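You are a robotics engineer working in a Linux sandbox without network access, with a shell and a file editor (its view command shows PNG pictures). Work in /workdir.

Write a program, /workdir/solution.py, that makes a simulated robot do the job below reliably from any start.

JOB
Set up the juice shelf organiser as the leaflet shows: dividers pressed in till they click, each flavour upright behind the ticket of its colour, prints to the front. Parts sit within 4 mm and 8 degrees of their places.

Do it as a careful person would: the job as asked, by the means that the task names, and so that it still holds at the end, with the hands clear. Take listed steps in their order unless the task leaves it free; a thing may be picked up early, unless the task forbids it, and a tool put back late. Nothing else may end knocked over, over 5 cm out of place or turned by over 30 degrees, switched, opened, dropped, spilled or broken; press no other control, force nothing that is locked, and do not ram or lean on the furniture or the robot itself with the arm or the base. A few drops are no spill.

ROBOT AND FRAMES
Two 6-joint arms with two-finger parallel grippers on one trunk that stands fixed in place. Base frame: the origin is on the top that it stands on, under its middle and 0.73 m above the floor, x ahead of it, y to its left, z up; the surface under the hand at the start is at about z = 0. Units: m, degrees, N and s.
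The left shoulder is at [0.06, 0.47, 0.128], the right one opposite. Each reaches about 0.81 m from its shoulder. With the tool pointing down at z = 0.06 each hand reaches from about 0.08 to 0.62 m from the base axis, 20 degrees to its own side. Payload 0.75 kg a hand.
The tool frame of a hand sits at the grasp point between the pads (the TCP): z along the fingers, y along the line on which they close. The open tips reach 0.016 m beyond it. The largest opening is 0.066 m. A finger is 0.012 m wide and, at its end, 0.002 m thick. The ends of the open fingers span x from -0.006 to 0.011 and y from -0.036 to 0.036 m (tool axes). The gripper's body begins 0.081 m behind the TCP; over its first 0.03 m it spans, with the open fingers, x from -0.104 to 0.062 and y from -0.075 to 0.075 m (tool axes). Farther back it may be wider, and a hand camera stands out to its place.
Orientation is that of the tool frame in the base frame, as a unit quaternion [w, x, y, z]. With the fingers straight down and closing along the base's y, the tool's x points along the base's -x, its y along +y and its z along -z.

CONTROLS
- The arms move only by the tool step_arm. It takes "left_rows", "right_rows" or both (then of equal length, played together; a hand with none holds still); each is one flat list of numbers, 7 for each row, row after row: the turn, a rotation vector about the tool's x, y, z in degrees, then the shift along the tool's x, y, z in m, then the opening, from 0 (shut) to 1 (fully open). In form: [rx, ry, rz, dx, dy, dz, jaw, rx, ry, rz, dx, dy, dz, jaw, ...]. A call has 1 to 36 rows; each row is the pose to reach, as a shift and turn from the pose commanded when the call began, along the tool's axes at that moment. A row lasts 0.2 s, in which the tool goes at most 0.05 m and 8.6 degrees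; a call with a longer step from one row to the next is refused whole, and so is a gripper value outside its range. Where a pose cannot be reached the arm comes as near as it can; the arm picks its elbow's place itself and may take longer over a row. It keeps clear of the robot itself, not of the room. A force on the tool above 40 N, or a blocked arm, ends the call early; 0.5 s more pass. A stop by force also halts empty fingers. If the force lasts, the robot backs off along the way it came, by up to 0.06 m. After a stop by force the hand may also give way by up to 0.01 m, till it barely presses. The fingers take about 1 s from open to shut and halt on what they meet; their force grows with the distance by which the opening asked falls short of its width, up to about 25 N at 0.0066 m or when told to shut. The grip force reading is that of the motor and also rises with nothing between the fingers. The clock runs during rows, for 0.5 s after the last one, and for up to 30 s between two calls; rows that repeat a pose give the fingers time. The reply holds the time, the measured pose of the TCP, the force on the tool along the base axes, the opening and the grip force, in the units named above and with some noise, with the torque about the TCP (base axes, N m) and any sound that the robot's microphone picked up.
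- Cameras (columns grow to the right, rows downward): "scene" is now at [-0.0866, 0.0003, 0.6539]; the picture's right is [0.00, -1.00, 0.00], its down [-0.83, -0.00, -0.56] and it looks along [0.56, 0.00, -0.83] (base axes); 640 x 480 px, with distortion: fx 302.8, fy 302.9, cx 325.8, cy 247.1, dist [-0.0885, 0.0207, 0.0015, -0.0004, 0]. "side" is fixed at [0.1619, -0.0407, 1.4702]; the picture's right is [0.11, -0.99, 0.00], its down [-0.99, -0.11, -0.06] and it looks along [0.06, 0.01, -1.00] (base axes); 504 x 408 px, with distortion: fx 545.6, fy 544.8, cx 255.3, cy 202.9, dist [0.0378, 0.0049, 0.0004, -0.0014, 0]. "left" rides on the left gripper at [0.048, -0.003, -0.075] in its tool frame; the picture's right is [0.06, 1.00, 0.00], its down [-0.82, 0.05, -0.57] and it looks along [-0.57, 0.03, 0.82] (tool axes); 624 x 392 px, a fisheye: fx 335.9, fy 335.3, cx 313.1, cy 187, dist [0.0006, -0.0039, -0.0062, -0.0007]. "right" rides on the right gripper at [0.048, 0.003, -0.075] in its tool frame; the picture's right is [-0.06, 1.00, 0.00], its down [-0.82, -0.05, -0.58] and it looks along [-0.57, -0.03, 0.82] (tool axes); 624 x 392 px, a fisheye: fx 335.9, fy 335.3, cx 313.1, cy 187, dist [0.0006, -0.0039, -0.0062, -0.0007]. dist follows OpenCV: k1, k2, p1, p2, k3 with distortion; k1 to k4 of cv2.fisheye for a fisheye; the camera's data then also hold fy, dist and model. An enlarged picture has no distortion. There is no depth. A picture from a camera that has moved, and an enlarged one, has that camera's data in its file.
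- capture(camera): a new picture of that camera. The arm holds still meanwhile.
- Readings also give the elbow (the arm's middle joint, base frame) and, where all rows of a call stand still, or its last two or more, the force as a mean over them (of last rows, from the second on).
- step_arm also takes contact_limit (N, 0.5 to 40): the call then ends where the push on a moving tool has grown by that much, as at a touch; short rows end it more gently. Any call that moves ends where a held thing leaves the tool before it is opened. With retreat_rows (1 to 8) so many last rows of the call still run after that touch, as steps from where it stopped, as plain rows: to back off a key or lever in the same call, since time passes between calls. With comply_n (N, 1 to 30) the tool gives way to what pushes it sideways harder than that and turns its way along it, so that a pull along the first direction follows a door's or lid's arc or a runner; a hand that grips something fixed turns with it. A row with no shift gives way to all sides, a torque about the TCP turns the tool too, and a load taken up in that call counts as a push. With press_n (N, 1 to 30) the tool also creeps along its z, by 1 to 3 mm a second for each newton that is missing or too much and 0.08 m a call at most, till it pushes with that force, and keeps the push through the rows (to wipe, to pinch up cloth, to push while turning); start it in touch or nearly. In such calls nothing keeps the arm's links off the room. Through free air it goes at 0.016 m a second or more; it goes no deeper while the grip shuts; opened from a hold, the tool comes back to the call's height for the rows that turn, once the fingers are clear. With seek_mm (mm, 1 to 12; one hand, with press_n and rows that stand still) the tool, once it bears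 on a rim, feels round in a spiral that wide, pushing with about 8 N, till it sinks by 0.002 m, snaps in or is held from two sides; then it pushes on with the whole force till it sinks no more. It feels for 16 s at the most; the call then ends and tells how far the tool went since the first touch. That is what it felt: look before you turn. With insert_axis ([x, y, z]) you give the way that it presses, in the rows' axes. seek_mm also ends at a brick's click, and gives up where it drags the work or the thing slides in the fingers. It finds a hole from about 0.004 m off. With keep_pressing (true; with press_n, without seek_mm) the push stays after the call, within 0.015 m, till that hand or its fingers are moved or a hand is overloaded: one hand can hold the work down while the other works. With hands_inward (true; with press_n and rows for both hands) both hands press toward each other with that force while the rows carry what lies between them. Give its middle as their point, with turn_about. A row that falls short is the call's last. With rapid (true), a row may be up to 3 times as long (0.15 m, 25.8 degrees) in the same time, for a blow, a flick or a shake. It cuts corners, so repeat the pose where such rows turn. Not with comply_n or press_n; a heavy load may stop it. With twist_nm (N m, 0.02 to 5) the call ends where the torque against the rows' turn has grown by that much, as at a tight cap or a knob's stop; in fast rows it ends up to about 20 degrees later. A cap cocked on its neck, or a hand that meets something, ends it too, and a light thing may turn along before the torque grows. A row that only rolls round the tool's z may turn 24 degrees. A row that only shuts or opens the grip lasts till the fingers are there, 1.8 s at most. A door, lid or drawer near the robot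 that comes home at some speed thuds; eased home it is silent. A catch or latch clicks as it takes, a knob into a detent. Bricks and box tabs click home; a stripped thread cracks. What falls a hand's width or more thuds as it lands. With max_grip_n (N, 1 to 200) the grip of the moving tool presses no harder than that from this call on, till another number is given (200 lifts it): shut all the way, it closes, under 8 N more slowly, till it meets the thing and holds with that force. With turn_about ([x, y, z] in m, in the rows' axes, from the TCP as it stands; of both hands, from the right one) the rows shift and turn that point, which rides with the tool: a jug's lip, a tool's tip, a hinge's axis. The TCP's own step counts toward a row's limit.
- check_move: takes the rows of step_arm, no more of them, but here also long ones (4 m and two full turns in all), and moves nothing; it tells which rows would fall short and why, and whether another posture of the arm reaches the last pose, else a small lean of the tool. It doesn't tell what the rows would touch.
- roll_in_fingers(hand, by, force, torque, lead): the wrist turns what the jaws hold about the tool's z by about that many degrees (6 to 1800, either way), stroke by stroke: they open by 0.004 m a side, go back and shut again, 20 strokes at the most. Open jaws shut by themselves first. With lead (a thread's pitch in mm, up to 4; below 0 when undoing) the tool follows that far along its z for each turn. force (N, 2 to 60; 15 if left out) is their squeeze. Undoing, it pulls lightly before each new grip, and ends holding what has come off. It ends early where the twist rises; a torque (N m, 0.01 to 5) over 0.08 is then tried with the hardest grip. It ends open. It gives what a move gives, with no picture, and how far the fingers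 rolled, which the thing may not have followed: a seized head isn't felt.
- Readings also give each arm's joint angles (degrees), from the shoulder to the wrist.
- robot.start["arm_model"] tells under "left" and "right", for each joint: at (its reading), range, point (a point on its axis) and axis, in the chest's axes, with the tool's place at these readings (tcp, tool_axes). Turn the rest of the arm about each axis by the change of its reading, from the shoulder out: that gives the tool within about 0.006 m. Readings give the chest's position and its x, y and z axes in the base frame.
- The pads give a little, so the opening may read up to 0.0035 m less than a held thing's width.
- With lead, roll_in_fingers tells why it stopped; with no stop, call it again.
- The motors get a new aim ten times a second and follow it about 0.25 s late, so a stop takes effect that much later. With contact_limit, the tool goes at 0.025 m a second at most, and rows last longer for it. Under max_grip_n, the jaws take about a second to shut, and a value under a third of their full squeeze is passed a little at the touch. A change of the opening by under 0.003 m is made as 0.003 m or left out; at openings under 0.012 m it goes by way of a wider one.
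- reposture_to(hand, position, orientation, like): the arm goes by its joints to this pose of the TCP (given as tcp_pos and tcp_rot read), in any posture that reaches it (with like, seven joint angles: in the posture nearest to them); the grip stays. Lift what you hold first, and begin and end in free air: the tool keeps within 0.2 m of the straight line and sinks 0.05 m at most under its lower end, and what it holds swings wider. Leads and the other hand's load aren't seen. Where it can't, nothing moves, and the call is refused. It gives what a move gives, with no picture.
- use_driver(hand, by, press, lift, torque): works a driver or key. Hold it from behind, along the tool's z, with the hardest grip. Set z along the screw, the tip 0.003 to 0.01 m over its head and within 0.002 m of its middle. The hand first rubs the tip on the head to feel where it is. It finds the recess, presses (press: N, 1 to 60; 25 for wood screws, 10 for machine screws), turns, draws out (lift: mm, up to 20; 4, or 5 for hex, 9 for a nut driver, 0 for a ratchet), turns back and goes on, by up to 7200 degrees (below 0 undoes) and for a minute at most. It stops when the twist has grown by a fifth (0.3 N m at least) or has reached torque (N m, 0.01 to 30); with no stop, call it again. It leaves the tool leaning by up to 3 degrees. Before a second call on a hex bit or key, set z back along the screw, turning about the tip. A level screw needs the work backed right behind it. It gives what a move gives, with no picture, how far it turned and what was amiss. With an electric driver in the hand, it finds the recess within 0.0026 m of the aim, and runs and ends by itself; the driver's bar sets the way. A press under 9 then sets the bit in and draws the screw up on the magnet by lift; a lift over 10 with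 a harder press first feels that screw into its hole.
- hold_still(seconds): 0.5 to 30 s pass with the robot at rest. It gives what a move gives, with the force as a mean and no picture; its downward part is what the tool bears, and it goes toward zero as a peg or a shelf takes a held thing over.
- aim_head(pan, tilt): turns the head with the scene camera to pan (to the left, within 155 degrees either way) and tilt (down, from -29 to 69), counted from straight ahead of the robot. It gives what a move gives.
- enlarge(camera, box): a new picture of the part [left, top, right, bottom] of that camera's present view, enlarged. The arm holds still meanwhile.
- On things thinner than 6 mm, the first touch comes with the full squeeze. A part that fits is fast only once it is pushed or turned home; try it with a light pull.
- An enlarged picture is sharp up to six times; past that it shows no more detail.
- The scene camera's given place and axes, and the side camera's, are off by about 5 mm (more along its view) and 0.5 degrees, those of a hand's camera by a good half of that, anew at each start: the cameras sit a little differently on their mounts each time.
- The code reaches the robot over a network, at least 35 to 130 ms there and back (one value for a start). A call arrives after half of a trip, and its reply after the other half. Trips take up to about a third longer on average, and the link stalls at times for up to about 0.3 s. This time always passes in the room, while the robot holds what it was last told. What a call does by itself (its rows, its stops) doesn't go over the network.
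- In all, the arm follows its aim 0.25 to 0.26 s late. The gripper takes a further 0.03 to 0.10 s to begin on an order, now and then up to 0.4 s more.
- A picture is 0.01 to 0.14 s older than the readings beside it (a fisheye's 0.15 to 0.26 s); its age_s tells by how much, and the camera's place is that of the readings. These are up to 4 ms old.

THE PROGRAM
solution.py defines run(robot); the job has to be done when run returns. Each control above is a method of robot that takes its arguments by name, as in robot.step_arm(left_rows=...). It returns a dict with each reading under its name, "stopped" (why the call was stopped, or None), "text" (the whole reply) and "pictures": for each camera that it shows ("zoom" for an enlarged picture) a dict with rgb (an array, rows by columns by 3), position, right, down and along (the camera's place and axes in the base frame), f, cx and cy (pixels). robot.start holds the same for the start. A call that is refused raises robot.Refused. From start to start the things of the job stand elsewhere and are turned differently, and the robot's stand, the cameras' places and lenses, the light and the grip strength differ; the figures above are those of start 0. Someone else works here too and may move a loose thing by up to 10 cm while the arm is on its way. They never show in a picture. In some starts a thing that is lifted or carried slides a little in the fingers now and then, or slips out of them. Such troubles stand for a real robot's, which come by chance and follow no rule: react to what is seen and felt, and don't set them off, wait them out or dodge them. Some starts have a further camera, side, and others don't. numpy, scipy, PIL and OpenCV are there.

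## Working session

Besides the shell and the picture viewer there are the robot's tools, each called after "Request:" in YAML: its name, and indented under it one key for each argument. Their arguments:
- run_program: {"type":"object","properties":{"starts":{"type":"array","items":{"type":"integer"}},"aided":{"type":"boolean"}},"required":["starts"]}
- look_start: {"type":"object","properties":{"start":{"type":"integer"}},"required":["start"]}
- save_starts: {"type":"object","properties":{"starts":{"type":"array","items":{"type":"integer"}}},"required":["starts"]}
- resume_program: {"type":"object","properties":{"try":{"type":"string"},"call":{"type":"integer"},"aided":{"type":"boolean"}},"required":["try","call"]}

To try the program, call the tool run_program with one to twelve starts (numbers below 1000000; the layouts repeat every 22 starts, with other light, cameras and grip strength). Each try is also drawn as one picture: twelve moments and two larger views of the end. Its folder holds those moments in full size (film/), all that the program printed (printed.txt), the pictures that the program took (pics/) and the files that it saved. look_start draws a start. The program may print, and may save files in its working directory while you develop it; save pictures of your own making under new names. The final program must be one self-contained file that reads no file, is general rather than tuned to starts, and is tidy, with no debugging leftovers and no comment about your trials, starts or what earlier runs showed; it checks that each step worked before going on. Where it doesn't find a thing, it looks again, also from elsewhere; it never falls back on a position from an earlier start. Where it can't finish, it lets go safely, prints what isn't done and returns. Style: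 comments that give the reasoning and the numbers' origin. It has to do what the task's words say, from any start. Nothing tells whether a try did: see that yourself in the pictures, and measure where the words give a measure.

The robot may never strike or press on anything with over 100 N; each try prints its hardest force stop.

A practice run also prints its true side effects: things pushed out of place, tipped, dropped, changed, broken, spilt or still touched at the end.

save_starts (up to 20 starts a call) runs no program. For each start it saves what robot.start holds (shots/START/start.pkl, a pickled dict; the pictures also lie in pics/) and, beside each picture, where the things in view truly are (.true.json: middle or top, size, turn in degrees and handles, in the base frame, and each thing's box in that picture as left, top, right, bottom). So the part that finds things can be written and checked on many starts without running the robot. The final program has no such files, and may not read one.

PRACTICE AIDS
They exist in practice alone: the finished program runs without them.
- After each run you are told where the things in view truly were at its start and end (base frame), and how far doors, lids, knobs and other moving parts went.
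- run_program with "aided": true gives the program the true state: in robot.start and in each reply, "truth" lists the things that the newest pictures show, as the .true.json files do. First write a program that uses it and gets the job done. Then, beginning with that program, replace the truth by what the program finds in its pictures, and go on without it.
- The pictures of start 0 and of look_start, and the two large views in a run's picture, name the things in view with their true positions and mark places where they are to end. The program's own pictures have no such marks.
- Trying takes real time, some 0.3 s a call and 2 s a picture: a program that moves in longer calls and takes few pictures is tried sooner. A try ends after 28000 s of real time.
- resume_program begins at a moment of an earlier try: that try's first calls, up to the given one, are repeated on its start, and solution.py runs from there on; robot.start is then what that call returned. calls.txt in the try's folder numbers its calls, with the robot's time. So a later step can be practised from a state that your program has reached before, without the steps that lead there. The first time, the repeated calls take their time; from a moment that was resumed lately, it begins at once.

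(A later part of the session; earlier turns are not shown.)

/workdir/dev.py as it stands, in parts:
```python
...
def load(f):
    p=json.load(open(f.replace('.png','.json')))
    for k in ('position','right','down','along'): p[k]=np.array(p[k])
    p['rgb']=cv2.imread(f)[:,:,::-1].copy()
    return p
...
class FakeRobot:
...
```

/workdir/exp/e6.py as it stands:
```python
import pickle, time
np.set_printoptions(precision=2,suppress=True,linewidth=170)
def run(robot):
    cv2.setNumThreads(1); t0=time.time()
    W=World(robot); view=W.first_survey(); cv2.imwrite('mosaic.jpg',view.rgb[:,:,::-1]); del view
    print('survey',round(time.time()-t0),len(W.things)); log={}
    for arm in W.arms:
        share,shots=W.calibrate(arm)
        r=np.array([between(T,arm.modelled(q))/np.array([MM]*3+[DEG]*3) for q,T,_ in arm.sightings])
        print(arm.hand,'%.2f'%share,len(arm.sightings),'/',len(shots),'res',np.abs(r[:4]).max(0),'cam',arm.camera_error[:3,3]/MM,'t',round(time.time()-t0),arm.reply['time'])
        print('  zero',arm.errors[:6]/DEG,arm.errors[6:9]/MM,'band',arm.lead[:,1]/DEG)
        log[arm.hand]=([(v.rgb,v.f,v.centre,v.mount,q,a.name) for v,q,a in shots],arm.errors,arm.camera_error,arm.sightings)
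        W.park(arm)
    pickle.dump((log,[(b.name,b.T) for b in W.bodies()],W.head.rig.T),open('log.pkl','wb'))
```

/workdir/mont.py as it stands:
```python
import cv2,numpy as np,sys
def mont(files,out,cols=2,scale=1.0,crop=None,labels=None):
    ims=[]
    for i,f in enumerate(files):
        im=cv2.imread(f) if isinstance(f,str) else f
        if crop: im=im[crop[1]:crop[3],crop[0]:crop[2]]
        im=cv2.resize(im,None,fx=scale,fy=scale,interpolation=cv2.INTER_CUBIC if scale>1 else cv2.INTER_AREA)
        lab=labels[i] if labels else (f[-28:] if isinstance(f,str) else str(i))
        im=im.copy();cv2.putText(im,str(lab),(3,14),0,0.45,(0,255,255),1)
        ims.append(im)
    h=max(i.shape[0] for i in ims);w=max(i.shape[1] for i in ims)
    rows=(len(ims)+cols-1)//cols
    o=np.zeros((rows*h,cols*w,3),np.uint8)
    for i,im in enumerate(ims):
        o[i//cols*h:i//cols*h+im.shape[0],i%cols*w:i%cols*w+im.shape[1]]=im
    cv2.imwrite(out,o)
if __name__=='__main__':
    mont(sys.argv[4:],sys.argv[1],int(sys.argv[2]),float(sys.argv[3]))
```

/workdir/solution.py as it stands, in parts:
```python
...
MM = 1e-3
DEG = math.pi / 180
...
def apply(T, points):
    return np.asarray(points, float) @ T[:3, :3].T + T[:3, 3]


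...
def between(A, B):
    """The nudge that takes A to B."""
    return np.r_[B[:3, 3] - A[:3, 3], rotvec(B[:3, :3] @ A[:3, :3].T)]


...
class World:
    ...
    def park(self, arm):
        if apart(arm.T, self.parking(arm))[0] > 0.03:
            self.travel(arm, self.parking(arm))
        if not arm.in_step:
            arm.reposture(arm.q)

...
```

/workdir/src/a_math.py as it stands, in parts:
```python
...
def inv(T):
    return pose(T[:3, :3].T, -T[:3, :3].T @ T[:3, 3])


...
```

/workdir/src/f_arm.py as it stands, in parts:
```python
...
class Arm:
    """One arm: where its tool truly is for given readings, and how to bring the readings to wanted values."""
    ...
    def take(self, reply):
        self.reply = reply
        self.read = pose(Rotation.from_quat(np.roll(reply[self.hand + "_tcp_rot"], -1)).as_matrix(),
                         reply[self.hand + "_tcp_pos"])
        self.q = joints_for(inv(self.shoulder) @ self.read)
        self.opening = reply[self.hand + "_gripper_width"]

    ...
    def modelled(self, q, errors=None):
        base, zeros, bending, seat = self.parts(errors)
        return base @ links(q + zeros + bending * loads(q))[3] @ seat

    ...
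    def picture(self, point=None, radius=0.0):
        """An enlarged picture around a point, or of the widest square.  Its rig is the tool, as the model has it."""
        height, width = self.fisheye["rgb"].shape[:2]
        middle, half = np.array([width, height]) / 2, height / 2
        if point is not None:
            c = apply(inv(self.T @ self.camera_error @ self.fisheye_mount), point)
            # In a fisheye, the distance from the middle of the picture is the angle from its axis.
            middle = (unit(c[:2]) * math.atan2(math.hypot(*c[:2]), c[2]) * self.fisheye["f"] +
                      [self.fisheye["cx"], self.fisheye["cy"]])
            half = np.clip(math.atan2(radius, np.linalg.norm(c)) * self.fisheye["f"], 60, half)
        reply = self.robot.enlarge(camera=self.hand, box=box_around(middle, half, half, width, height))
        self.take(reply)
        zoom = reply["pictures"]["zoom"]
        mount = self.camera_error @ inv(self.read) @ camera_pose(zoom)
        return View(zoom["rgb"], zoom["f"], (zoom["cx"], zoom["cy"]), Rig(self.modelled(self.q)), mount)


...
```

```bash
cd /workdir && cat src/d_find.py
```

```text
# ------------------------------------------------------------------ finding things in pictures


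class Rig:
    """Whatever carries a camera; fits move its pose T."""

    def __init__(self, T):
        self.T = T


def reproject(views, rig, mount, f, centre, size):
    """One view made of several that were taken from the same point."""
    rgb = np.zeros((size[1], size[0], 3), np.uint8)
    out = View(rgb, f, centre, rig, mount, views[0].blockers)
    covered = np.zeros(rgb.shape[:2], bool)
    for view in views:
        K, K_out = (np.array([[v.f, 0, v.centre[0]], [0, v.f, v.centre[1]], [0, 0, 1]]) for v in (view, out))
        H = K_out @ out.T[:3, :3].T @ view.T[:3, :3] @ np.linalg.inv(K)
        source = cv2.GaussianBlur(view.rgb, (0, 0), 0.4 * view.f / f) if view.f > 1.5 * f else view.rgb
        part = cv2.warpPerspective(source, H, tuple(size), borderMode=cv2.BORDER_REPLICATE)
        inside = cv2.warpPerspective(np.ones(view.rgb.shape[:2], np.uint8), H, tuple(size), flags=cv2.INTER_NEAREST) > 0
        both = inside & covered
        if both.sum() > 500:
            # The camera brightens dark parts of its view; the overlap tells by how much.
            part = cv2.convertScaleAbs(part, alpha=rgb[both].mean() / max(1.0, part[both].mean()))
        fresh = inside if covered.any() else np.ones_like(inside)
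        rgb[fresh] = part[fresh]
        covered |= inside
    return out


def top_view(view, pixel, z):
    """The view turned to look straight down; what lies at the height z then keeps its size wherever it is."""
    eye = view.T[:3, 3]
    down = pose(np.array([-EY, -EX, -EZ]).T, eye)
    centre = ((REACHED[1][1] - eye[1]) / pixel, (REACHED[0][1] - eye[0]) / pixel)
    size = [int(np.ptp(span) / pixel) for span in REACHED[::-1]]
    return reproject([view], view.rig, inv(view.rig.T) @ down, (eye[2] - z) / pixel, centre, size)


# The part of the top that the arms can work on, with room for the leaflet behind it: x and y.
REACHED = ((-0.04, 0.76), (-0.72, 0.72))


def in_reach(point):
    return all(low < x < high for x, (low, high) in zip(point, REACHED))


def search_flat(view, shape, z, turns, count, span=(-0.72, 0.72)):
    """Where a flat thing may lie: its edges at the height z are slid over the whole top, at each of the turns."""
    pixel = 3 * MM
    top = top_view(view, pixel / 2, z)
    small = cv2.resize(top.level(1.4), None, fx=0.5, fy=0.5, interpolation=cv2.INTER_AREA)
    pad = int(shape.size / pixel) + 2
    maps = np.pad((edge_maps(small, 0.035) * 255).astype(np.uint8), ((0, 0), (0, 0), (pad, pad), (pad, pad)))
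    s = shape.samples[(np.abs(shape.samples[:, 2] - z) < 2 * MM) & (np.abs(shape.samples[:, 5]) < 0.1)]
    s = s[np.linspace(0, len(s) - 1, 200).astype(int)]
    left, right = (int((REACHED[1][1] - y) / pixel) for y in span[::-1])
    rows, columns = small.shape[0], min(right, small.shape[1]) - left
    best, best_turn = np.zeros((rows, columns), np.uint16), np.zeros((rows, columns))
    for angle in turns:
        R = rot(EZ * angle)
        cells = np.round(-(s[:, :3] @ R.T)[:, 1::-1] / pixel).astype(int) + [pad + left, pad]
        bins = edge_bins(-(s[:, 12:15] @ R.T)[:, 1::-1], s[:, 17])
        score = np.zeros_like(best)
        for b, shade, (u, v) in zip(bins, s[:, 17], cells):
            score += maps[b, int(shade != 0), v:v + rows, u:u + columns]
        best_turn[score > best] = angle
        best = np.maximum(best, score)
    tops = np.argwhere(best == cv2.dilate(best, np.ones((9, 9))))
    tops = tops[np.argsort(-best[tuple(tops.T)].astype(int))[:count]]
    return [flat_pose(*top.on_level((2 * (u + left) + 0.5, 2 * v + 0.5), z)[:2], 0, best_turn[v, u]) for v, u in tops]


def lies_flat(body, metres=0.02, radians=5 * DEG):
    """A belief that a body lies on the top, about where it is thought to be."""
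    T = flat_pose(*body.T[:2, 3], 0, yaw_of(body.T))
    return near_to(body, T, (metres, metres, 0.1 * MM), (0.03 * DEG, 0.03 * DEG, radians))


def best_fit(view, shape, poses, others, name, reaches=(10, 6, 3, 3)):
    """The best of some rough poses on the top: its support, the body, and the view with the camera shifted to suit
    it (a wrong camera height would otherwise leave only half of the edges met)."""
    found = []
    for T in poses:
        rig = Rig(view.rig.T)
        loose, body = view.on(rig), Body(shape, T, name)
        beliefs = [lies_flat(body), near_to(rig, rig.T, 5 * MM, 0.1 * DEG)]
        align([loose], [body], others, [body, rig], beliefs, reaches, most=400)
        found.append((support([loose], body, others)[0], body, loose))
    return max(found, key=lambda f: f[0])


def jiggled(view, fit, others):
    """A flat thing has parallel edges 4 to 8 mm apart, so a fit may be one edge off: tries it again from around."""
    for _ in range(3):
        _, body, loose = fit
        steps = [flat_pose(x * MM, y * MM, 0, a * DEG) for x, y, a in
                 ((5, 0, 0), (-5, 0, 0), (0, 6, 0), (0, -6, 0), (0, 3, 1), (0, -3, 1), (0, 3, -1), (0, -3, -1))]
        T = moved_for(view, body, loose.T)
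        better = best_fit(view, body.shape, [T @ step for step in steps], others, body.name, (4, 3, 3))
        if better[0] < fit[0] + 0.01:
            break
        fit = better
    return fit


def moved_for(view, body, camera):
    """The flat pose in which a body looks, from the view's camera, as it would look from `camera`."""
    T = view.T @ inv(camera) @ body.T
    return flat_pose(*view.on_level(view.project(T[:3, 3]), 0)[:2], 0, yaw_of(T))


def find_deck(view, others=()):
    poses = search_flat(view, DECK, 16 * MM, np.radians(np.arange(0, 180, 2.5)), 3, (-0.45, 0.45))
    # Turned about, its stripes and slots fall on themselves if it is also shifted by 12 mm.
    flips = (np.eye(4), turn(EZ, math.pi) @ shift(y=-12 * MM))
    return best_fit(view, DECK, [T @ flip for T in poses for flip in flips], list(others), "deck")


def stock_on(T):
    """Where the dividers and the tickets stand on a tray with the pose T."""
    return ([Body(DIVIDER, T @ shift(x * MM, 65 * MM, 8 * MM), "divider") for x in RACK_SLOTS] +
            [Body(TICKET, T @ shift(x * MM, -105 * MM, 8 * MM), "ticket") for x in BAR_SLOTS])


def find_tray_and_board(view, others):
    """Both are wooden plates of one size.  The tray is the one with the grey dividers over a corner."""
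    tint = tints(view)
    wood = View(cv2.merge([(150 * tint["wood"] + 50).astype(np.uint8)] * 3), view.f, view.centre, view.rig)
    plates = search_flat(wood, WOOD_PATCH, 8 * MM, np.radians(np.arange(0, 180, 2)), 6)
    plates = plates[:1] + [T for T in plates if apart(T, plates[0])[0] > 0.27][:1]
    grey = 1 - np.maximum.reduce([tint[name] for name in FLAVOURS + ("wood",)])

    def greyness(T):
        return lookup(grey, view.project(np.vstack([apply(b.T, DIVIDER.rim) for b in stock_on(T)[:4]]))[None]).mean()

    rough = Body(STOCKED, max([T @ turn(EZ, a) for T in plates for a in (0, math.pi)], key=greyness))
    cameras = slide(view, [rough], others, 30, np.radians([-2, -1, 0, 1, 2]), (0.98, 1, 1.02), 4)
    tray = best_fit(view, STOCKED, [moved_for(view, rough, camera) for camera in cameras], others, "tray")
    rest = [T for T in plates if apart(T, rough.T)[0] > 0.2]
    board = jiggled(view, best_fit(view, BOARD, rest, others, "board"), others) if rest else None
    return jiggled(view, tray, others), board


def level_camera(view, fits):
    """Finds the camera's height and tilt from the things that lie flat on the top, and puts them in its frame."""
    rig, nominal, bodies = view.rig, view.rig.T, [body for _, body, _ in fits]
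    middles = np.array([apply(inv(loose.rig.T), body.T[:3, 3]) for _, body, loose in fits])
    spread = np.array([8 * MM, 0.6 * DEG, 0.6 * DEG])

    def tilted(x):
        return nudge(nominal, np.r_[0, 0, x * spread, 0])

    rig.T = tilted(least_squares(lambda x: np.r_[x, apply(tilted(x), middles)[:, 2] / (2 * MM)], np.zeros(3)).x)
    for _, body, loose in fits:
        body.T = moved_for(view, body, loose.T)
    beliefs = [near_to(rig, nominal, (0.3 * MM, 0.3 * MM, spread[0]), (*spread[1:], 0.02 * DEG))]
    align([view], bodies, bodies, [rig] + bodies, beliefs + [lies_flat(body) for body in bodies], (4, 3, 3, 3), 900)


def leaflet_pose(x, y, yaw):
    return flat_pose(x, y, 1.5 * MM, yaw) @ turn(EX, -LEAFLET_LEAN)


def find_leaflet(view, others):
    """The leaflet stands somewhere behind the work and faces the robot."""
    found = []
    for x, y in itertools.product((0.5, 0.6), (-0.15, 0.0, 0.15)):
        rough = Body(LEAFLET, leaflet_pose(x, y, -90 * DEG))
        for camera in slide(view, [rough], others, 130, np.radians([-4, -2, 0, 2, 4]), (0.96, 0.98, 1, 1.02, 1.04), 2):
            T = view.T @ inv(camera) @ rough.T
            foot = view.on_level(view.project(T[:3, 3]), 0)
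            body = Body(LEAFLET, leaflet_pose(foot[0], foot[1], yaw_of(T)), "leaflet")
            align([view], [body], others, [body], [near_to(body, body.T, (0.03, 0.03, 0.5 * MM), (0.3 * DEG, 0.3 * DEG, 8 * DEG))],
                  (20, 12, 6, 3, 3), most=400)
            found.append((support([view], body, others, 2.0)[0], body))
    return max(found, key=lambda f: f[0], default=(0.0, None))


def tints(view):
    """How much each pixel looks like each flavour, like wood, and like a black back stop (0 to 1)."""
    if "tints" not in view.made:
        image = cv2.GaussianBlur(view.rgb.astype(np.float32) + 1, (0, 0), 1.0)
        # White is the colour of the bright, dull pixels, which are mostly the top's.
        few = image[::5, ::5]
        dull = few[cv2.cvtColor(few, cv2.COLOR_RGB2HSV)[..., 1] < 0.25]
        dull = dull if len(dull) > 50 else few.reshape(-1, 3)
        white = np.median(dull[dull.sum(1) >= np.percentile(dull.sum(1), 65)], axis=0)
        hue, rich, light = cv2.split(cv2.cvtColor(image / white, cv2.COLOR_RGB2HSV))

        def above(x, middle, width):
            return np.clip((x - middle) / width + 0.5, 0, 1)

        def hues(middle, half):
            return above(half, np.abs((hue - middle + 180) % 360 - 180), 8)

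        # Wood has the hue of the orange cartons; they are richer by 0.3, whatever the camera makes of both.
        warm = hues(32, 17) * above(rich, 0.22, 0.08)
        wood = rich[(warm > 0.5) & (rich < 0.66)]
        orange = above(rich, (np.median(wood) if len(wood) > 0.02 * rich.size else 0.46) + 0.22, 0.08)
        lit = above(light, 0.4, 0.15)
        view.made["tints"] = dict(
            guava=hues(103, 25) * above(rich, 0.33, 0.1) * lit, litchi=hues(350, 20) * above(rich, 0.42, 0.1) * lit,
            orange=warm * orange * above(light, 0.55, 0.15), wood=warm * (1 - orange),
            stop=(1 - above(light, 0.42, 0.16)) * (1 - hues(150, 50) * above(rich, 0.25, 0.1)) *
            (1 - above(rich * light, 0.11, 0.05)))
    return view.made["tints"]


def silhouette(view, body, canvas, value=1, scale=1.0, origin=(0, 0)):
    for solid in body.shape.solids:
        points = apply(body.T, solid.core + 0.7 * solid.radius * np.sign(solid.core - solid.middle))
        if apply(inv(view.T), points)[:, 2].min() > 5 * MM:
            uv = (view.project(points) - origin) * scale
            cv2.fillConvexPoly(canvas, cv2.convexHull(np.round(uv * 8).astype(np.int32)), value, shift=3)
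    return canvas


def gaps_under(points, supports):
    """How far each point is from the top or the nearest of the supports; below zero if it is sunk in."""
    gaps, middle = points[:, 2], points.mean(0)
    for body in supports:
        if np.linalg.norm(body.middle - middle) < body.shape.size + 0.08:
            inside = apply(inv(body.T), points)
            for solid in body.shape.solids:
                under = solid.planes[:, 2] < -0.9 if body.shape.size > 0.1 else np.zeros(len(solid.planes), bool)
                gaps = np.minimum(gaps, depth_in(solid.planes[~under], inside))
    return gaps


def rests(body, supports, spread=0.5 * MM):
    return [body], lambda T: gaps_under(apply(T, body.shape.rim), supports).min(keepdims=True) / spread


def turns_about_z(ups, step, span=360):
    """Orientations in which each of the given directions of a thing points up."""
    out = []
    for up in unit(ups):
        axis = np.cross(up, EZ)
        R = rot((unit(axis) if np.linalg.norm(axis) > 1e-6 else EX) * math.acos(up[2]))
        out += [rot(EZ * a) @ R for a in np.radians(np.arange(0, span, step))]
    return np.array(out)


def all_round(count):
    k = np.arange(count) + 0.5
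    z, angle = 1 - 2 * k / count, k * math.pi * (3 - math.sqrt(5))
    return np.c_[np.sqrt(1 - z * z) * np.cos(angle), np.sqrt(1 - z * z) * np.sin(angle), z]


def face_ups(shape):
    """The up directions of a thing that lies on a broad face of its hull."""
    hull = ConvexHull(np.vstack([solid.core for solid in shape.solids]))
    areas = {}
    for simplex, plane in zip(hull.simplices, hull.equations):
        a, b, c = hull.points[simplex]
        key = tuple(np.round(-plane[:3], 2) + 0.0)
        areas[key] = areas.get(key, 0) + np.linalg.norm(np.cross(b - a, c - a)) / 2
    return np.array([key for key, area in areas.items() if area > 200 * MM * MM])


@functools.lru_cache(maxsize=None)
def attitudes(shape):
    """The orientations to try for a loose thing, and which of them are rests on a flat top.  Leaning on something,
    a thing mostly keeps one of its edges on the top, so it is tipped about one of its own axes."""
    flat = turns_about_z(face_ups(shape), 5)
    angles = np.radians(np.arange(0, 360, 12))
    tipped = [math.cos(a) * u + math.sin(a) * v for a in angles for u, v in ((EZ, EX), (EZ, EY))]
    leaning = turns_about_z(tipped if shape is not STOP else np.vstack([tipped, all_round(60)]), 12)
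    return np.vstack([flat, leaning]), np.arange(len(flat) + len(leaning)) < len(flat)


def marks_of(shape):
    """Points on a shape with their normals, and whether each has the thing's tint (1) or not (0)."""
    return CARTON_MARKS if shape is CARTON else np.c_[shape.skin[::5], np.ones(len(shape.skin[::5]))]


@functools.lru_cache(maxsize=None)
def aspects(shape):
    """How a shape looks from 300 directions: 60 points on its edges (place, tangent, outward, shade, length, whether
    plain) and 24 on its faces (place, tint), and the area that it covers."""
    sights, edges, faces, areas = all_round(300), [], [], []
    body, marks = Body(shape, shift(z=1)), marks_of(shape)
    for sight in sights:
        eye = body.middle + 0.5 * sight
        camera = pose(turns_about_z([-sight], 360)[0].T, eye)
        view = View(np.zeros((400, 400, 3), np.uint8), 1000, (200, 200), Rig(camera))
        line = Outline(view, body, [], gap=3)
        pick = np.searchsorted(np.cumsum(line.length), (np.arange(60) + 0.5) / 60 * line.length.sum())
        edges.append(np.c_[line.points - body.middle, line.tangent, line.across, line.shade,
                           np.full(len(line), line.length.sum() / 60), line.plain][pick])
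        seen = np.maximum(marks[:, 3:6] @ sight, 0) * ~hidden(apply(body.T, marks[:, :3]), eye, [body])
        pick = np.searchsorted(np.cumsum(seen), (np.arange(24) + 0.5) / 24 * seen.sum())
        faces.append(np.c_[marks[:, :3] - shape.middle, marks[:, 6]][pick])
        areas.append(silhouette(view, body, view.rgb[..., 0].copy()).sum() * (0.5 / 1000) ** 2)
    return sights, np.array(edges), np.array(faces), np.array(areas)


# Evidence for a pose is counted in metres of edge.  Any line meets some edge by chance, which is taken off: more for
# outlines, which have to show, than for creases, which may not.  A square centimetre of the right tint is worth 1 cm.
CHANCE_PLAIN, CHANCE_CREASE, TINT_WORTH = 0.42, 0.3, 100.0


def match_aspects(view, shape, like, unseen, seed, level, count):
    """The poses near the pixel `seed`, on a support at the height `level`, in which a shape's edges and tint best
    meet the picture's.  Pixels that are `unseen` count for nothing."""
    turns, flat = attitudes(shape)
    sights, edges, faces, areas = aspects(shape)
    play, half = 13, 40  # in cells, of which 22 make the shape's radius
    cell = shape.size / 22 * view.f / apply(inv(view.T), view.on_level(seed, level + 0.5 * shape.size))[2]
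    grid = np.stack(np.meshgrid(*[np.arange(-half, half, 0.5) * cell] * 2), -1) + seed
    maps = edge_maps(lookup(view.level(max(0.8, round(0.35 * cell, 1))), grid), 0.04).reshape(24, *grid.shape[:2])
    maps = np.array([cv2.blur(cv2.dilate(m, np.ones((3, 3))), (3, 3))[::2, ::2] for m in maps]) - CHANCE_PLAIN
    tint = cv2.blur(lookup(like, grid), (3, 3))[::2, ::2] - 0.5
    maps = np.concatenate([maps, maps[::2] + CHANCE_PLAIN - CHANCE_CREASE, [-tint, tint]])
    maps *= (1 - lookup(unseen, grid[::2, ::2])) * view.shows(grid[::2, ::2])
    windows = np.lib.stride_tricks.sliding_window_view(maps, (2 * play + 1,) * 2, axis=(1, 2))

    lowest = np.einsum("nj,pj->np", turns[:, 2], shape.corners - shape.middle).min(1)
    middles = view.on_level(np.tile(seed, (len(turns), 1)), level - lowest)
    nearest = (np.einsum("nij,ni->nj", turns, view.T[:3, 3] - middles) @ sights.T).argmax(1)
    edges, faces = edges[nearest], faces[nearest]

    def placed(local):
        return view.project(np.einsum("nij,npj->npi", turns, local) + middles[:, None])

    uv = placed(edges[..., :3])
    normal = (placed(edges[..., :3] + MM * edges[..., 3:6]) - uv)[..., ::-1] * [1, -1]
    normal *= np.where(((placed(edges[..., :3] + MM * edges[..., 6:9]) - uv) * normal).sum(2) < 0, -1, 1)[..., None]
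    bins = edge_bins(normal.reshape(-1, 2), edges[..., 9].ravel()).reshape(uv.shape[:2])
    channels = np.c_[np.where(edges[..., 11] > 0, 2 * bins + (edges[..., 9] != 0), 24 + bins), 36 + faces[..., 3]]
    worth = np.c_[edges[..., 10], np.repeat(areas[nearest, None] * TINT_WORTH / 24, 24, 1)].astype(np.float32)
    cells = np.round((np.hstack([uv, placed(faces[..., :3])]) - seed) / cell + half - play).astype(int)
    cells = cells.clip(0, windows.shape[1] - 1)
    score = np.zeros((len(turns), 2 * play + 1, 2 * play + 1), np.float32)
    for channel, weight, (u, v) in zip(channels.astype(int).T, worth.T, cells.transpose(1, 2, 0)):
        score += weight[:, None, None] * windows[channel, v, u]

    poses, score = [], score.reshape(len(turns), -1)
    for group, most in ((flat, count // 2), (~flat, count)):
        for k in np.flatnonzero(group)[np.argsort(-score[group].max(1))[:60]]:
            v, u = divmod(score[k].argmax(), 2 * play + 1)
            middle = view.on_level(seed + (np.array([u, v]) - play) * cell, level - lowest[k])
            T = pose(turns[k], middle - turns[k] @ shape.middle)
            if len(poses) < most and not any(alike(shape, T, other) for other in poses):
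                poses.append(T)
    return poses


def alike(shape, A, B):
    """Whether two poses of a shape look much the same.  All but a back stop look the same when turned about."""
    twins = [B] if shape is STOP else [B, B @ turn(EZ, math.pi)]
    return any(np.abs(apply(A, shape.corners) - apply(T, shape.corners)).max() < 0.25 * shape.size for T in twins)


def tint_agreement(view, body, others):
    """The share of a thing's seen face that has the tint that it should have, and the share that is seen."""
    marks = marks_of(body.shape)
    points, eye = apply(body.T, marks[:, :3]), view.T[:3, 3]
    facing = np.maximum((marks[:, 3:6] @ body.T[:3, :3].T * unit(eye - points)).sum(1), 0)
    facing *= ~hidden(points, eye, [body])
    uv = view.project(points)
    seen = facing * view.shows(uv) * ~hidden(points, eye, [b for b in others if b is not body] + view.blockers)
    if body.tint not in tints(view) or seen.sum() < 1:
        return 0.5, 0.0
    agreed = 1 - np.abs(lookup(tints(view)[body.tint], uv[None])[0] - marks[:, 6])
    return agreed @ seen / seen.sum(), seen.sum() / facing.sum()


def evidence(views, body, others):
    """How much the pictures speak for a loose thing's pose, and that as a share of the most that they could."""
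    total = most = 0.0
    for view in views:
        line = Outline(view, body, others, gap=3)
        if len(line):
            chance = np.where(line.plain, CHANCE_PLAIN, CHANCE_CREASE)
            within = max(1.3, 0.4 * MM * view.f / np.linalg.norm(body.middle - view.T[:3, 3]))
            agreed, seen = tint_agreement(view, body, others)
            sights, _, _, areas = aspects(body.shape)
            area = seen * TINT_WORTH * areas[(sights @ body.T[:3, :3].T @ (view.T[:3, 3] - body.middle)).argmax()]
            total += line.length @ (line.met(within) - chance) + area * (agreed - 0.5)
            most += line.length @ (1 - chance) + area * 0.5
    return total, total / (most + 0.02)


def unsteadiness(body, supports):
    """How far a thing's middle is from standing over the points on which it touches, and how far it is sunk in."""
    points = apply(body.T, body.shape.rim)
    gaps = gaps_under(points, supports)
    touching = points[gaps < max(gaps.min(), 0) + 2.5 * MM, :2] - body.middle[:2]
    ways = np.array([(math.cos(a), math.sin(a)) for a in np.radians(np.arange(0, 360, 15))])
    return max(0.0, (touching @ ways.T).min(0).max() - 3 * MM) + max(0.0, abs(gaps.min()) - MM)


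def settle_fit(views, body, others, supports, reaches=(8, 6, 4, 3, 3)):
    """Fits a loose thing's pose.  Returns its evidence, less some if it couldn't rest so, and its share."""
    beliefs = [near_to(body, body.T, 8 * MM, 6 * DEG), rests(body, supports)]
    align(views, [body], others, [body], beliefs, reaches, most=220)
    total, share = evidence(views, body, others)
    return total - 5 * len(views) * min(unsteadiness(body, supports), 12 * MM), share


def level_at(place, supports):
    """The height of the broad support under a place."""
    return max([0.0] + [body.shape.solids[0].core[:, 2].max() for body in supports if body.shape.size > 0.1 and
                        depth_in(body.shape.solids[0].planes, apply(inv(body.T), [[*place[:2], 4 * MM]]))[0] < 0])


def rested(view, shape, T, supports):
    """The pose moved along the line of sight till it rests on the top or on a broad support."""
    sight = unit(apply(T, shape.middle) - view.T[:3, 3])
    for _ in range(3):
        gap = gaps_under(apply(T, shape.rim), [body for body in supports if body.shape.size > 0.1]).min()
        T = shift(*sight * gap / max(0.3, -sight[2])) @ T
    return T


def fit_near(view, tint, seed, others, supports, unseen, count=12):
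    """The likeliest poses of a carton or back stop at a pixel, best first, each with its evidence and share."""
    shape = STOP if tint == "stop" else CARTON
    level = min(8 * MM, level_at(view.on_level(seed, 0.03), supports))
    found = []
    for T in match_aspects(view, shape, tints(view)[tint], unseen, seed, level, count):
        body = Body(shape, rested(view, shape, T, supports), tint, tint)
        found.append((*settle_fit([view], body, others, supports), body))
    return sorted(found, key=lambda f: -f[0])


def seeds(view, like, size, floor):
    """The middles of patches of a tint that are about `size` across or more, the fullest first."""
    span = size * view.f / np.linalg.norm(view.on_level(view.size / 2, 0.03) - view.T[:3, 3])
    k = max(1, int(span / 10))
    small = cv2.GaussianBlur(cv2.resize(like, None, fx=1 / k, fy=1 / k, interpolation=cv2.INTER_AREA), (0, 0),
                             0.42 * span / k)
    small = small - 0.7 * cv2.GaussianBlur(small, (0, 0), 1.2 * span / k)  # wide patches are something else
    tops = np.argwhere((small == cv2.dilate(small, np.ones((9, 9)))) & (small > floor))
    return [(k * (np.array([u, v]) + 0.5) - 0.5) for v, u in tops[np.argsort(-small[tuple(tops.T)])]]


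def find_loose(view, wanted, others, supports):
    """Looks for cartons and back stops; `wanted` lists their tints.  The plainest is taken first, and what it covers
    no longer counts for or against the rest, so that half-hidden things are found too."""
    wanted, found, tried = list(wanted), [], []
    unseen = np.zeros(view.rgb.shape[:2], np.float32)
    for body in view.blockers + [b for b in others if b.tint]:
        silhouette(view, body, unseen)
    robot = np.zeros_like(unseen)
    for body in view.blockers:
        silhouette(view, body, robot)
    robot = cv2.blur(robot, (int(0.08 * view.f),) * 2) > 0.02  # its model may be two degrees off
    while wanted:
        for tint in set(wanted):
            like = tints(view)[tint] * (1 - cv2.dilate(unseen, np.ones((7, 7))))
            places = seeds(view, like, *((0.03, 0.16) if tint == "stop" else (0.045, 0.1)))
            places = [p for p in places if in_reach(view.on_level(p, 0.03)) and
                      not (tint == "stop" and robot[int(p[1]), int(p[0])])]
            for seed in places[:12]:
                if all(t != tint or np.linalg.norm(seed - s) > 0.012 * view.f for t, s, _ in tried):
                    tried.append((tint, seed, fit_near(view, tint, seed, others + found, supports, unseen)[0]))
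        fits = [fit for tint, _, fit in tried if tint in wanted and fit[1] > 0.25]
        if not fits:
            break
        body = max(fits, key=lambda fit: fit[0])[2]
        wanted.remove(body.tint)
        found.append(body)
        silhouette(view, body, unseen)
        middle = view.project(body.middle)
        tried = [t for t in tried if np.linalg.norm(t[1] - middle) > 0.16 * view.f]
    return found
```

```bash
cd /workdir && python3 - <<'E'
import re
s=open('src/f_arm.py').read()
s=s.replace("""        self.take(reply)
        zoom = reply["pictures"]["zoom"]
""","""        zoom = reply["pictures"]["zoom"]
""")
open('src/f_arm.py','w').write(s)
s=open('exp/e6.py').read()
s=s.replace("        W.park(arm)","        v=arm.picture(apply(arm.T,(0,.05,.05)),.02); print('  mount',between(arm.camera_error@arm.fisheye_mount,v.mount)/np.array([MM]*3+[DEG]*3),v.centre,v.f)\n        W.park(arm)")
open('exp/e6.py','w').write(s)
E
cat src/*.py exp/e6.py > solution.py
```

```text
(no output)
```

Request:
run_program:
  starts: [5,20]
  aided: true

```text
start 5: the program ran to its end; ended at 111 s after 46 calls; force stops 0; side effects: none; picture: runs/012_start5/film.png
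truly, at the start (base frame, m): lane deck middle [0.403, -0.099, 0.008], turned -101.0 degrees; back stop middle [0.323, 0.264, 0.044], turned 165.0 degrees; back stop middle [0.383, 0.108, 0.036], turned -166.0 degrees; back stop middle [0.505, 0.22, 0.045], turned 26.0 degrees; guava shelf ticket middle [0.261, 0.2, 0.031], turned -91.0 degrees; litchi shelf ticket middle [0.265, 0.35, 0.031], turned -91.0 degrees; orange shelf ticket middle [0.263, 0.275, 0.031], turned -91.0 degrees; guava drink carton middle [0.4, -0.397, 0.032], turned 113.0 degrees; litchi drink carton middle [0.075, -0.275, 0.06], turned 23.0 degrees; orange drink carton middle [0.265, -0.286, 0.068], turned 51.0 degrees; guava drink carton middle [0.442, -0.304, 0.068], turned -59.0 degrees; litchi drink carton middle [0.41, -0.549, 0.024], turned 46.0 degrees; orange drink carton middle [0.354, -0.367, 0.068], turned 175.0 degrees; lane divider middle [0.435, 0.376, 0.034], turned -91.0 degrees; lane divider middle [0.435, 0.34, 0.034], turned -91.0 degrees; lane divider middle [0.434, 0.304, 0.034], turned -91.0 degrees
truly, at the end (base frame, m): lane deck middle [0.403, -0.099, 0.008], turned -101.0 degrees; back stop middle [0.323, 0.264, 0.044], turned 165.0 degrees; back stop middle [0.383, 0.108, 0.036], turned -166.0 degrees; back stop middle [0.505, 0.22, 0.045], turned 26.0 degrees; guava shelf ticket middle [0.261, 0.2, 0.031], turned -91.0 degrees; litchi shelf ticket middle [0.265, 0.35, 0.031], turned -91.0 degrees; orange shelf ticket middle [0.263, 0.275, 0.031], turned -91.0 degrees; guava drink carton middle [0.4, -0.397, 0.032], turned 113.0 degrees; litchi drink carton middle [0.075, -0.275, 0.06], turned 23.0 degrees; orange drink carton middle [0.265, -0.286, 0.068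], turned 51.0 degrees; guava drink carton middle [0.442, -0.304, 0.068], turned -59.0 degrees; litchi drink carton middle [0.41, -0.549, 0.024], turned 46.0 degrees; orange drink carton middle [0.354, -0.367, 0.068], turned 175.0 degrees; lane divider middle [0.435, 0.376, 0.034], turned -91.0 degrees; lane divider middle [0.435, 0.34, 0.034], turned -91.0 degrees; lane divider middle [0.434, 0.304, 0.034], turned -91.0 degrees
survey 30 16
left 0.93 6 / 6 res [2.32 1.18 3.93 0.17 0.4  0.03] cam [ 1.08 -0.68 -2.18] t 74 60.3
  zero [ 1.1  -0.28 -0.36 -5.07 -0.01  1.13] [8.12 5.78 0.16] band [0.12 0.83 0.4  0.1  0.23 0.2 ]
  mount [ 1.14 -0.37  0.35  0.02  0.05  0.06] [-236.8  681.3] 1382.9
right 0.92 6 / 6 res [2.08 1.88 1.23 0.51 0.4  0.2 ] cam [-3.09 -2.83  2.7 ] t 113 103.4
  zero [-0.55 -0.44  0.84  0.59  0.8  -1.75] [6.47 0.24 3.59] band [0.17 0.69 0.37 0.06 0.11 0.05]
  mount [ 1.36  1.04 -0.19  0.01  0.14 -0.  ] [-279.8  745.6] 1282.5

start 20: the program ran to its end; ended at 114 s after 47 calls; force stops 0; side effects: none; picture: runs/012_start20/film.png
truly, at the start (base frame, m): lane deck middle [0.237, -0.007, 0.008], turned 95.0 degrees; back stop middle [0.436, 0.126, 0.018], turned 121.0 degrees; back stop middle [0.267, 0.182, 0.044], turned 110.0 degrees; back stop middle [0.268, 0.295, 0.044], turned 116.0 degrees; guava shelf ticket middle [0.215, 0.23, 0.031], turned -90.0 degrees; litchi shelf ticket middle [0.215, 0.38, 0.031], turned -90.0 degrees; orange shelf ticket middle [0.215, 0.305, 0.031], turned -90.0 degrees; guava drink carton middle [0.269, -0.337, 0.068], turned -48.0 degrees; litchi drink carton middle [0.178, -0.321, 0.068], turned -125.0 degrees; orange drink carton middle [0.18, -0.234, 0.068], turned 30.0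 degrees; guava drink carton middle [0.383, -0.392, 0.068], turned 124.0 degrees; litchi drink carton middle [0.287, -0.221, 0.068], turned -42.0 degrees; orange drink carton middle [0.465, -0.376, 0.068], turned -155.0 degrees; lane divider middle [0.385, 0.41, 0.034], turned -90.0 degrees; lane divider middle [0.385, 0.374, 0.034], turned -90.0 degrees; lane divider middle [0.385, 0.338, 0.034], turned -90.0 degrees
truly, at the end (base frame, m): lane deck middle [0.237, -0.007, 0.008], turned 95.0 degrees; back stop middle [0.436, 0.126, 0.018], turned 121.0 degrees; back stop middle [0.267, 0.182, 0.044], turned 110.0 degrees; back stop middle [0.268, 0.295, 0.044], turned 116.0 degrees; guava shelf ticket middle [0.215, 0.23, 0.031], turned -90.0 degrees; litchi shelf ticket middle [0.215, 0.38, 0.031], turned -90.0 degrees; orange shelf ticket middle [0.215, 0.305, 0.031], turned -90.0 degrees; guava drink carton middle [0.269, -0.337, 0.068], turned -48.0 degrees; litchi drink carton middle [0.178, -0.321, 0.068], turned -125.0 degrees; orange drink carton middle [0.18, -0.234, 0.068], turned 30.0 degrees; guava drink carton middle [0.383, -0.392, 0.068], turned 124.0 degrees; litchi drink carton middle [0.287, -0.221, 0.068], turned -42.0 degrees; orange drink carton middle [0.465, -0.376, 0.068], turned -155.0 degrees; lane divider middle [0.385, 0.41, 0.034], turned -90.0 degrees; lane divider middle [0.385, 0.374, 0.034], turned -90.0 degrees; lane divider middle [0.385, 0.338, 0.034], turned -90.0 degrees
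survey 28 16
left 0.94 6 / 6 res [1.16 0.65 0.47 0.13 0.19 0.06] cam [-8.31 -1.69  3.42] t 72 59.7
  zero [ 1.59  0.07  0.1  -4.46  0.07  1.27] [-6.18  3.89  0.45] band [0.16 0.88 0.41 0.24 0.23 0.46]
  mount [ 0.71  0.36  0.34  0.1   0.07 -0.19] [-276.6  723.3] 1305.3
right 0.94 6 / 6 res [1.36 1.52 1.62 0.37 0.28 0.12] cam [-1.38 -2.74  1.54] t 114 106.3
  zero [-0.   -0.53  0.55  0.68 -0.29 -1.74] [-3.23  0.15 -0.37] band [0.23 0.86 0.41 0.14 0.18 0.29]
  mount [ 0.33  1.77 -0.25  0.1   0.16 -0.08] [-282.4  725.6] 1294.4
```

```bash
cd /workdir && cat > exp/k5.py <<'E'
from dev import *
import sys
for s in (5,20):
    log,bodies,head=pickle.load(open(f'runs/012_start{s}/log.pkl','rb'))
    deck=bodies[0][1]
    for h in ('left','right'):
        a=Arm(FakeRobot(s),h); shots,a.errors,a.camera_error,a.sightings=log[h]
        print(s,h,a.errors/a.SPREAD)
        for q,T,W in a.sightings:
            d=between(T,a.modelled(q)); cov=np.linalg.inv(W.T@W)
            e=apply(a.modelled(q)@inv(T),deck[:3,3])-deck[:3,3]
            print('  ',q/DEG,'d',d/U,'sig',np.sqrt(np.diag(cov))/U,'chi %.1f'%np.linalg.norm(W@d),'at deck',e/MM)
E
./py exp/k5.py; cat exp/k3.py
```

```text
5 left [ 0.37 -0.09 -0.12 -1.69 -0.    0.38  0.68  0.48  0.04 -0.54  0.76 -0.16  0.34  0.23  0.08  0.62 -0.34 -0.4   0.22 -0.07]
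   [-71.69  28.46  55.41  28.77  67.   133.77] d [ 0.57  0.46  0.15 -0.07  0.01 -0.02] sig [1.45 1.12 0.87 0.27 0.35 0.12] chi 1.3 at deck [0.52 0.12 0.2 ]
   [-57.96   7.71  79.31  -0.12  72.84   2.  ] d [-0.17 -0.2   0.39 -0.07 -0.01  0.  ] sig [1.22 0.67 1.41 0.22 0.24 0.16] chi 1.6 at deck [-0.11 -0.52  0.64]
   [ -49.17   18.48   72.63  -28.43   58.75 -100.61] d [-0.99  0.06  0.48  0.14 -0.13  0.03] sig [1.39 0.95 0.95 0.25 0.3  0.13] chi 1.9 at deck [-0.37  0.69  0.32]
   [ -65.92   24.25   49.88    4.33   71.56 -155.93] d [-2.32 -1.18 -3.93  0.17 -0.4   0.02] sig [2.29 2.03 1.06 0.38 0.44 0.14] chi 6.8 at deck [-0.15 -0.23 -3.42]
   [-32.24 -42.8  131.8   -0.1   70.33  -2.29] d [1.13 0.28 0.12 0.04 0.06 0.13] sig [4.09 4.24 0.59 0.17 0.14 0.51] chi 0.7 at deck [ 1.93  0.82 -0.38]
   [-23.85 -11.6   99.6   -2.84  73.   156.29] d [ 0.54 -0.17  0.13  0.08 -0.06  0.13] sig [4.11 4.14 0.48 0.23 0.17 0.51] chi 0.7 at deck [ 1.79  0.22 -0.41]
5 right [-0.18 -0.15  0.28  0.2   0.27 -0.58  0.54  0.02  0.9  -0.32 -0.23  0.32 -0.03  0.32 -0.01 -0.75  0.26 -0.67  0.13  0.52]
   [ 55.09  12.05  71.93  -3.16  76.34 145.22] d [-1.4  -0.5  -0.45  0.12 -0.37  0.03] sig [1.48 1.21 0.58 0.28 0.34 0.12] chi 1.3 at deck [ 0.25  0.06 -0.13]
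   [ 40.   -22.42 110.82   2.58  71.39 -20.24] d [ 1.71 -1.88 -1.23  0.51  0.18  0.2 ] sig [1.57 0.89 1.52 0.23 0.31 0.19] chi 2.5 at deck [ 0.34  0.73 -0.11]
   [  67.89   -1.1    97.8   -34.93   60.73 -130.88] d [-1.01 -0.19 -0.53 -0.02 -0.27 -0.05] sig [1.26 1.15 0.69 0.27 0.31 0.12] chi 1.2 at deck [ 0.14 -0.36 -0.12]
   [  43.99   15.63   64.99    0.98   79.49 -166.16] d [-2.08  0.44  0.07  0.04 -0.4  -0.09] sig [1.94 1.32 0.48 0.29 0.42 0.12] chi 1.9 at deck [-0.24  0.64 -0.03]
   [  3.84 -51.05 136.2    4.18  74.99 -26.33] d [ 0.73 -0.71  0.01 -0.21  0.05  0.03] sig [4.09 4.45 1.31 0.36 0.21 0.52] chi 1.4 at deck [ 0.37 -1.34 -1.38]
   [ 41.75 -42.31 131.48 -16.68  60.34 165.59] d [ 1.83 -2.72  1.55  0.03  0.42  0.22] sig [4.1  4.48 0.85 0.4  0.19 0.52] chi 2.7 at deck [-0.82 -2.09  0.7 ]
20 left [ 0.53  0.02  0.03 -1.49  0.02  0.42 -0.51  0.32  0.11  0.04 -1.22  0.08  0.03  0.26 -0.    0.37 -0.18 -0.31  0.46 -1.69]
   [-63.17  12.86  70.51  -2.31  76.92 146.73] d [-0.44  0.65 -0.21 -0.13 -0.05 -0.01] sig [1.66 1.15 0.66 0.27 0.38 0.12] chi 0.9 at deck [-0.22  0.07 -0.16]
   [-73.73 -22.77 111.63   1.22  70.74 -13.92] d [ 0.97  0.31 -0.47 -0.12  0.11 -0.06] sig [1.51 0.66 1.29 0.19 0.26 0.18] chi 0.9 at deck [ 0.28 -0.33 -0.27]
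   [ -49.82   -2.89   99.94  -35.05   60.   -128.05] d [0.   0.   0.36 0.02 0.05 0.01] sig [1.37 0.92 0.83 0.24 0.3  0.12] chi 1.0 at deck [-0.23  0.09  0.35]
   [ -74.27   14.25   67.56    1.49   78.14 -164.48] d [ 1.16  0.01  0.04 -0.06  0.19 -0.03] sig [1.71 1.11 0.47 0.25 0.38 0.11] chi 1.1 at deck [ 0.29 -0.29 -0.09]
   [-34.49 -57.3  136.46   0.6   80.78  -4.35] d [1.1  0.16 0.23 0.13 0.   0.04] sig [4.08 4.28 0.6  0.17 0.13 0.51] chi 0.8 at deck [ 1.36  0.67 -0.63]
   [-21.35 -24.93 111.31  -4.18  74.35 159.21] d [ 1.64 -0.62  0.13  0.12  0.    0.32] sig [4.09 4.12 0.47 0.22 0.16 0.51] chi 1.0 at deck [ 3.61 -0.52 -0.64]
20 right [-0.   -0.18  0.18  0.23 -0.1  -0.58 -0.27  0.01 -0.09  0.04  0.6  -0.35 -0.25  0.49 -0.19 -0.73  0.68 -0.45  0.19  0.12]
   [  62.26    9.92   74.21    2.57   75.95 -147.84] d [-0.8  -1.34 -0.18  0.37 -0.06 -0.  ] sig [1.92 1.32 0.71 0.3  0.44 0.12] chi 1.8 at deck [-0.52  0.34  0.02]
   [ 73.48 -25.44 113.28  -1.44  71.76  13.57] d [-0.07 -0.72 -1.62  0.23 -0.12  0.03] sig [1.52 0.71 1.45 0.23 0.28 0.18] chi 1.4 at deck [ 0.38  0.34 -0.69]
   [ 48.61  -4.76 102.1   35.13  60.25 127.07] d [-1.36  0.31  0.42 -0.06 -0.28 -0.12] sig [1.66 0.95 0.86 0.26 0.37 0.14] chi 1.1 at deck [0.01 0.12 0.22]
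   [ 73.76  12.02  70.55  -1.3   77.38 163.9 ] d [ 0.51 -1.52 -0.33  0.34 -0.01  0.04] sig [2.   1.25 0.52 0.27 0.43 0.12] chi 2.0 at deck [ 0.54  0.09 -0.34]
   [ 41.52 -26.9  113.43  -4.51  73.8  161.66] d [-0.24  1.18  0.12 -0.49 -0.06 -0.  ] sig [4.42 5.79 1.24 0.84 0.37 0.52] chi 1.8 at deck [ 0.05 -0.99 -2.39]
   [   8.47  -29.95  117.4     7.65   74.09 -142.07] d [ 4.26 -2.64 -0.28  0.17  0.68  0.72] sig [4.85 4.45 1.37 0.44 0.42 0.57] chi 2.0 at deck [-3.53 -2.91  1.84]
from dev import *
exec(open('exp/k2.py').read().split('for run,log')[0])
for run,log in data.items():
  for hand in ('left','right'):
    L=[l for l in log if l['hand']==hand and l['sup'][0]>.78]; sh=np.array([.06,.47 if hand=='left' else -.47,.128])
    def pred(x,l):
        T,P,A=frames(l['q'],sh)
        c=T[:3,3]-0.1*T[:3,2]
        tau=np.array([np.cross(c-P[i],-EZ)@A[i] for i in range(6)])/.3
        dq=x[:6]+np.r_[0,x[17:21],0]*tau
        T2=frames(l['q']+dq,sh)[0]
        T2=nudge(l['read'],between(T,T2))
        return pose(rot([x[15],x[16],0]),x[6:9])@T2@pose(rot(x[12:15]),x[9:12])
    S=np.r_[np.ones(6)*3*DEG,8*MM,8*MM,2*MM,np.ones(3)*4*MM,np.ones(3)*.3*DEG,.1*DEG,.1*DEG,np.ones(4)*.5*DEG]
    W=1/np.array([.4*MM]*3+[.1*DEG]*3)
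    f=lambda x:np.r_[np.concatenate([between(pred(x*S,l),l['true'])*W for l in L]),x]
    x=least_squares(f,np.zeros(len(S)),loss='soft_l1').x*S
    r=np.array([between(pred(x,l),l['true'])/U for l in L])
    print(run,hand,r.std(0)); print('  off',x[:6]/DEG,'base',x[6:9]/MM,'mount',x[9:12]/MM,x[12:15]/DEG,'tilt',x[15:17]/DEG,'grav',x[17:]/DEG)
    if r.std(0).max()>.6:
        for l,e in zip(L,r): print('    ',e,np.round(l['q']/DEG),'%.2f'%l['sup'][0])
```

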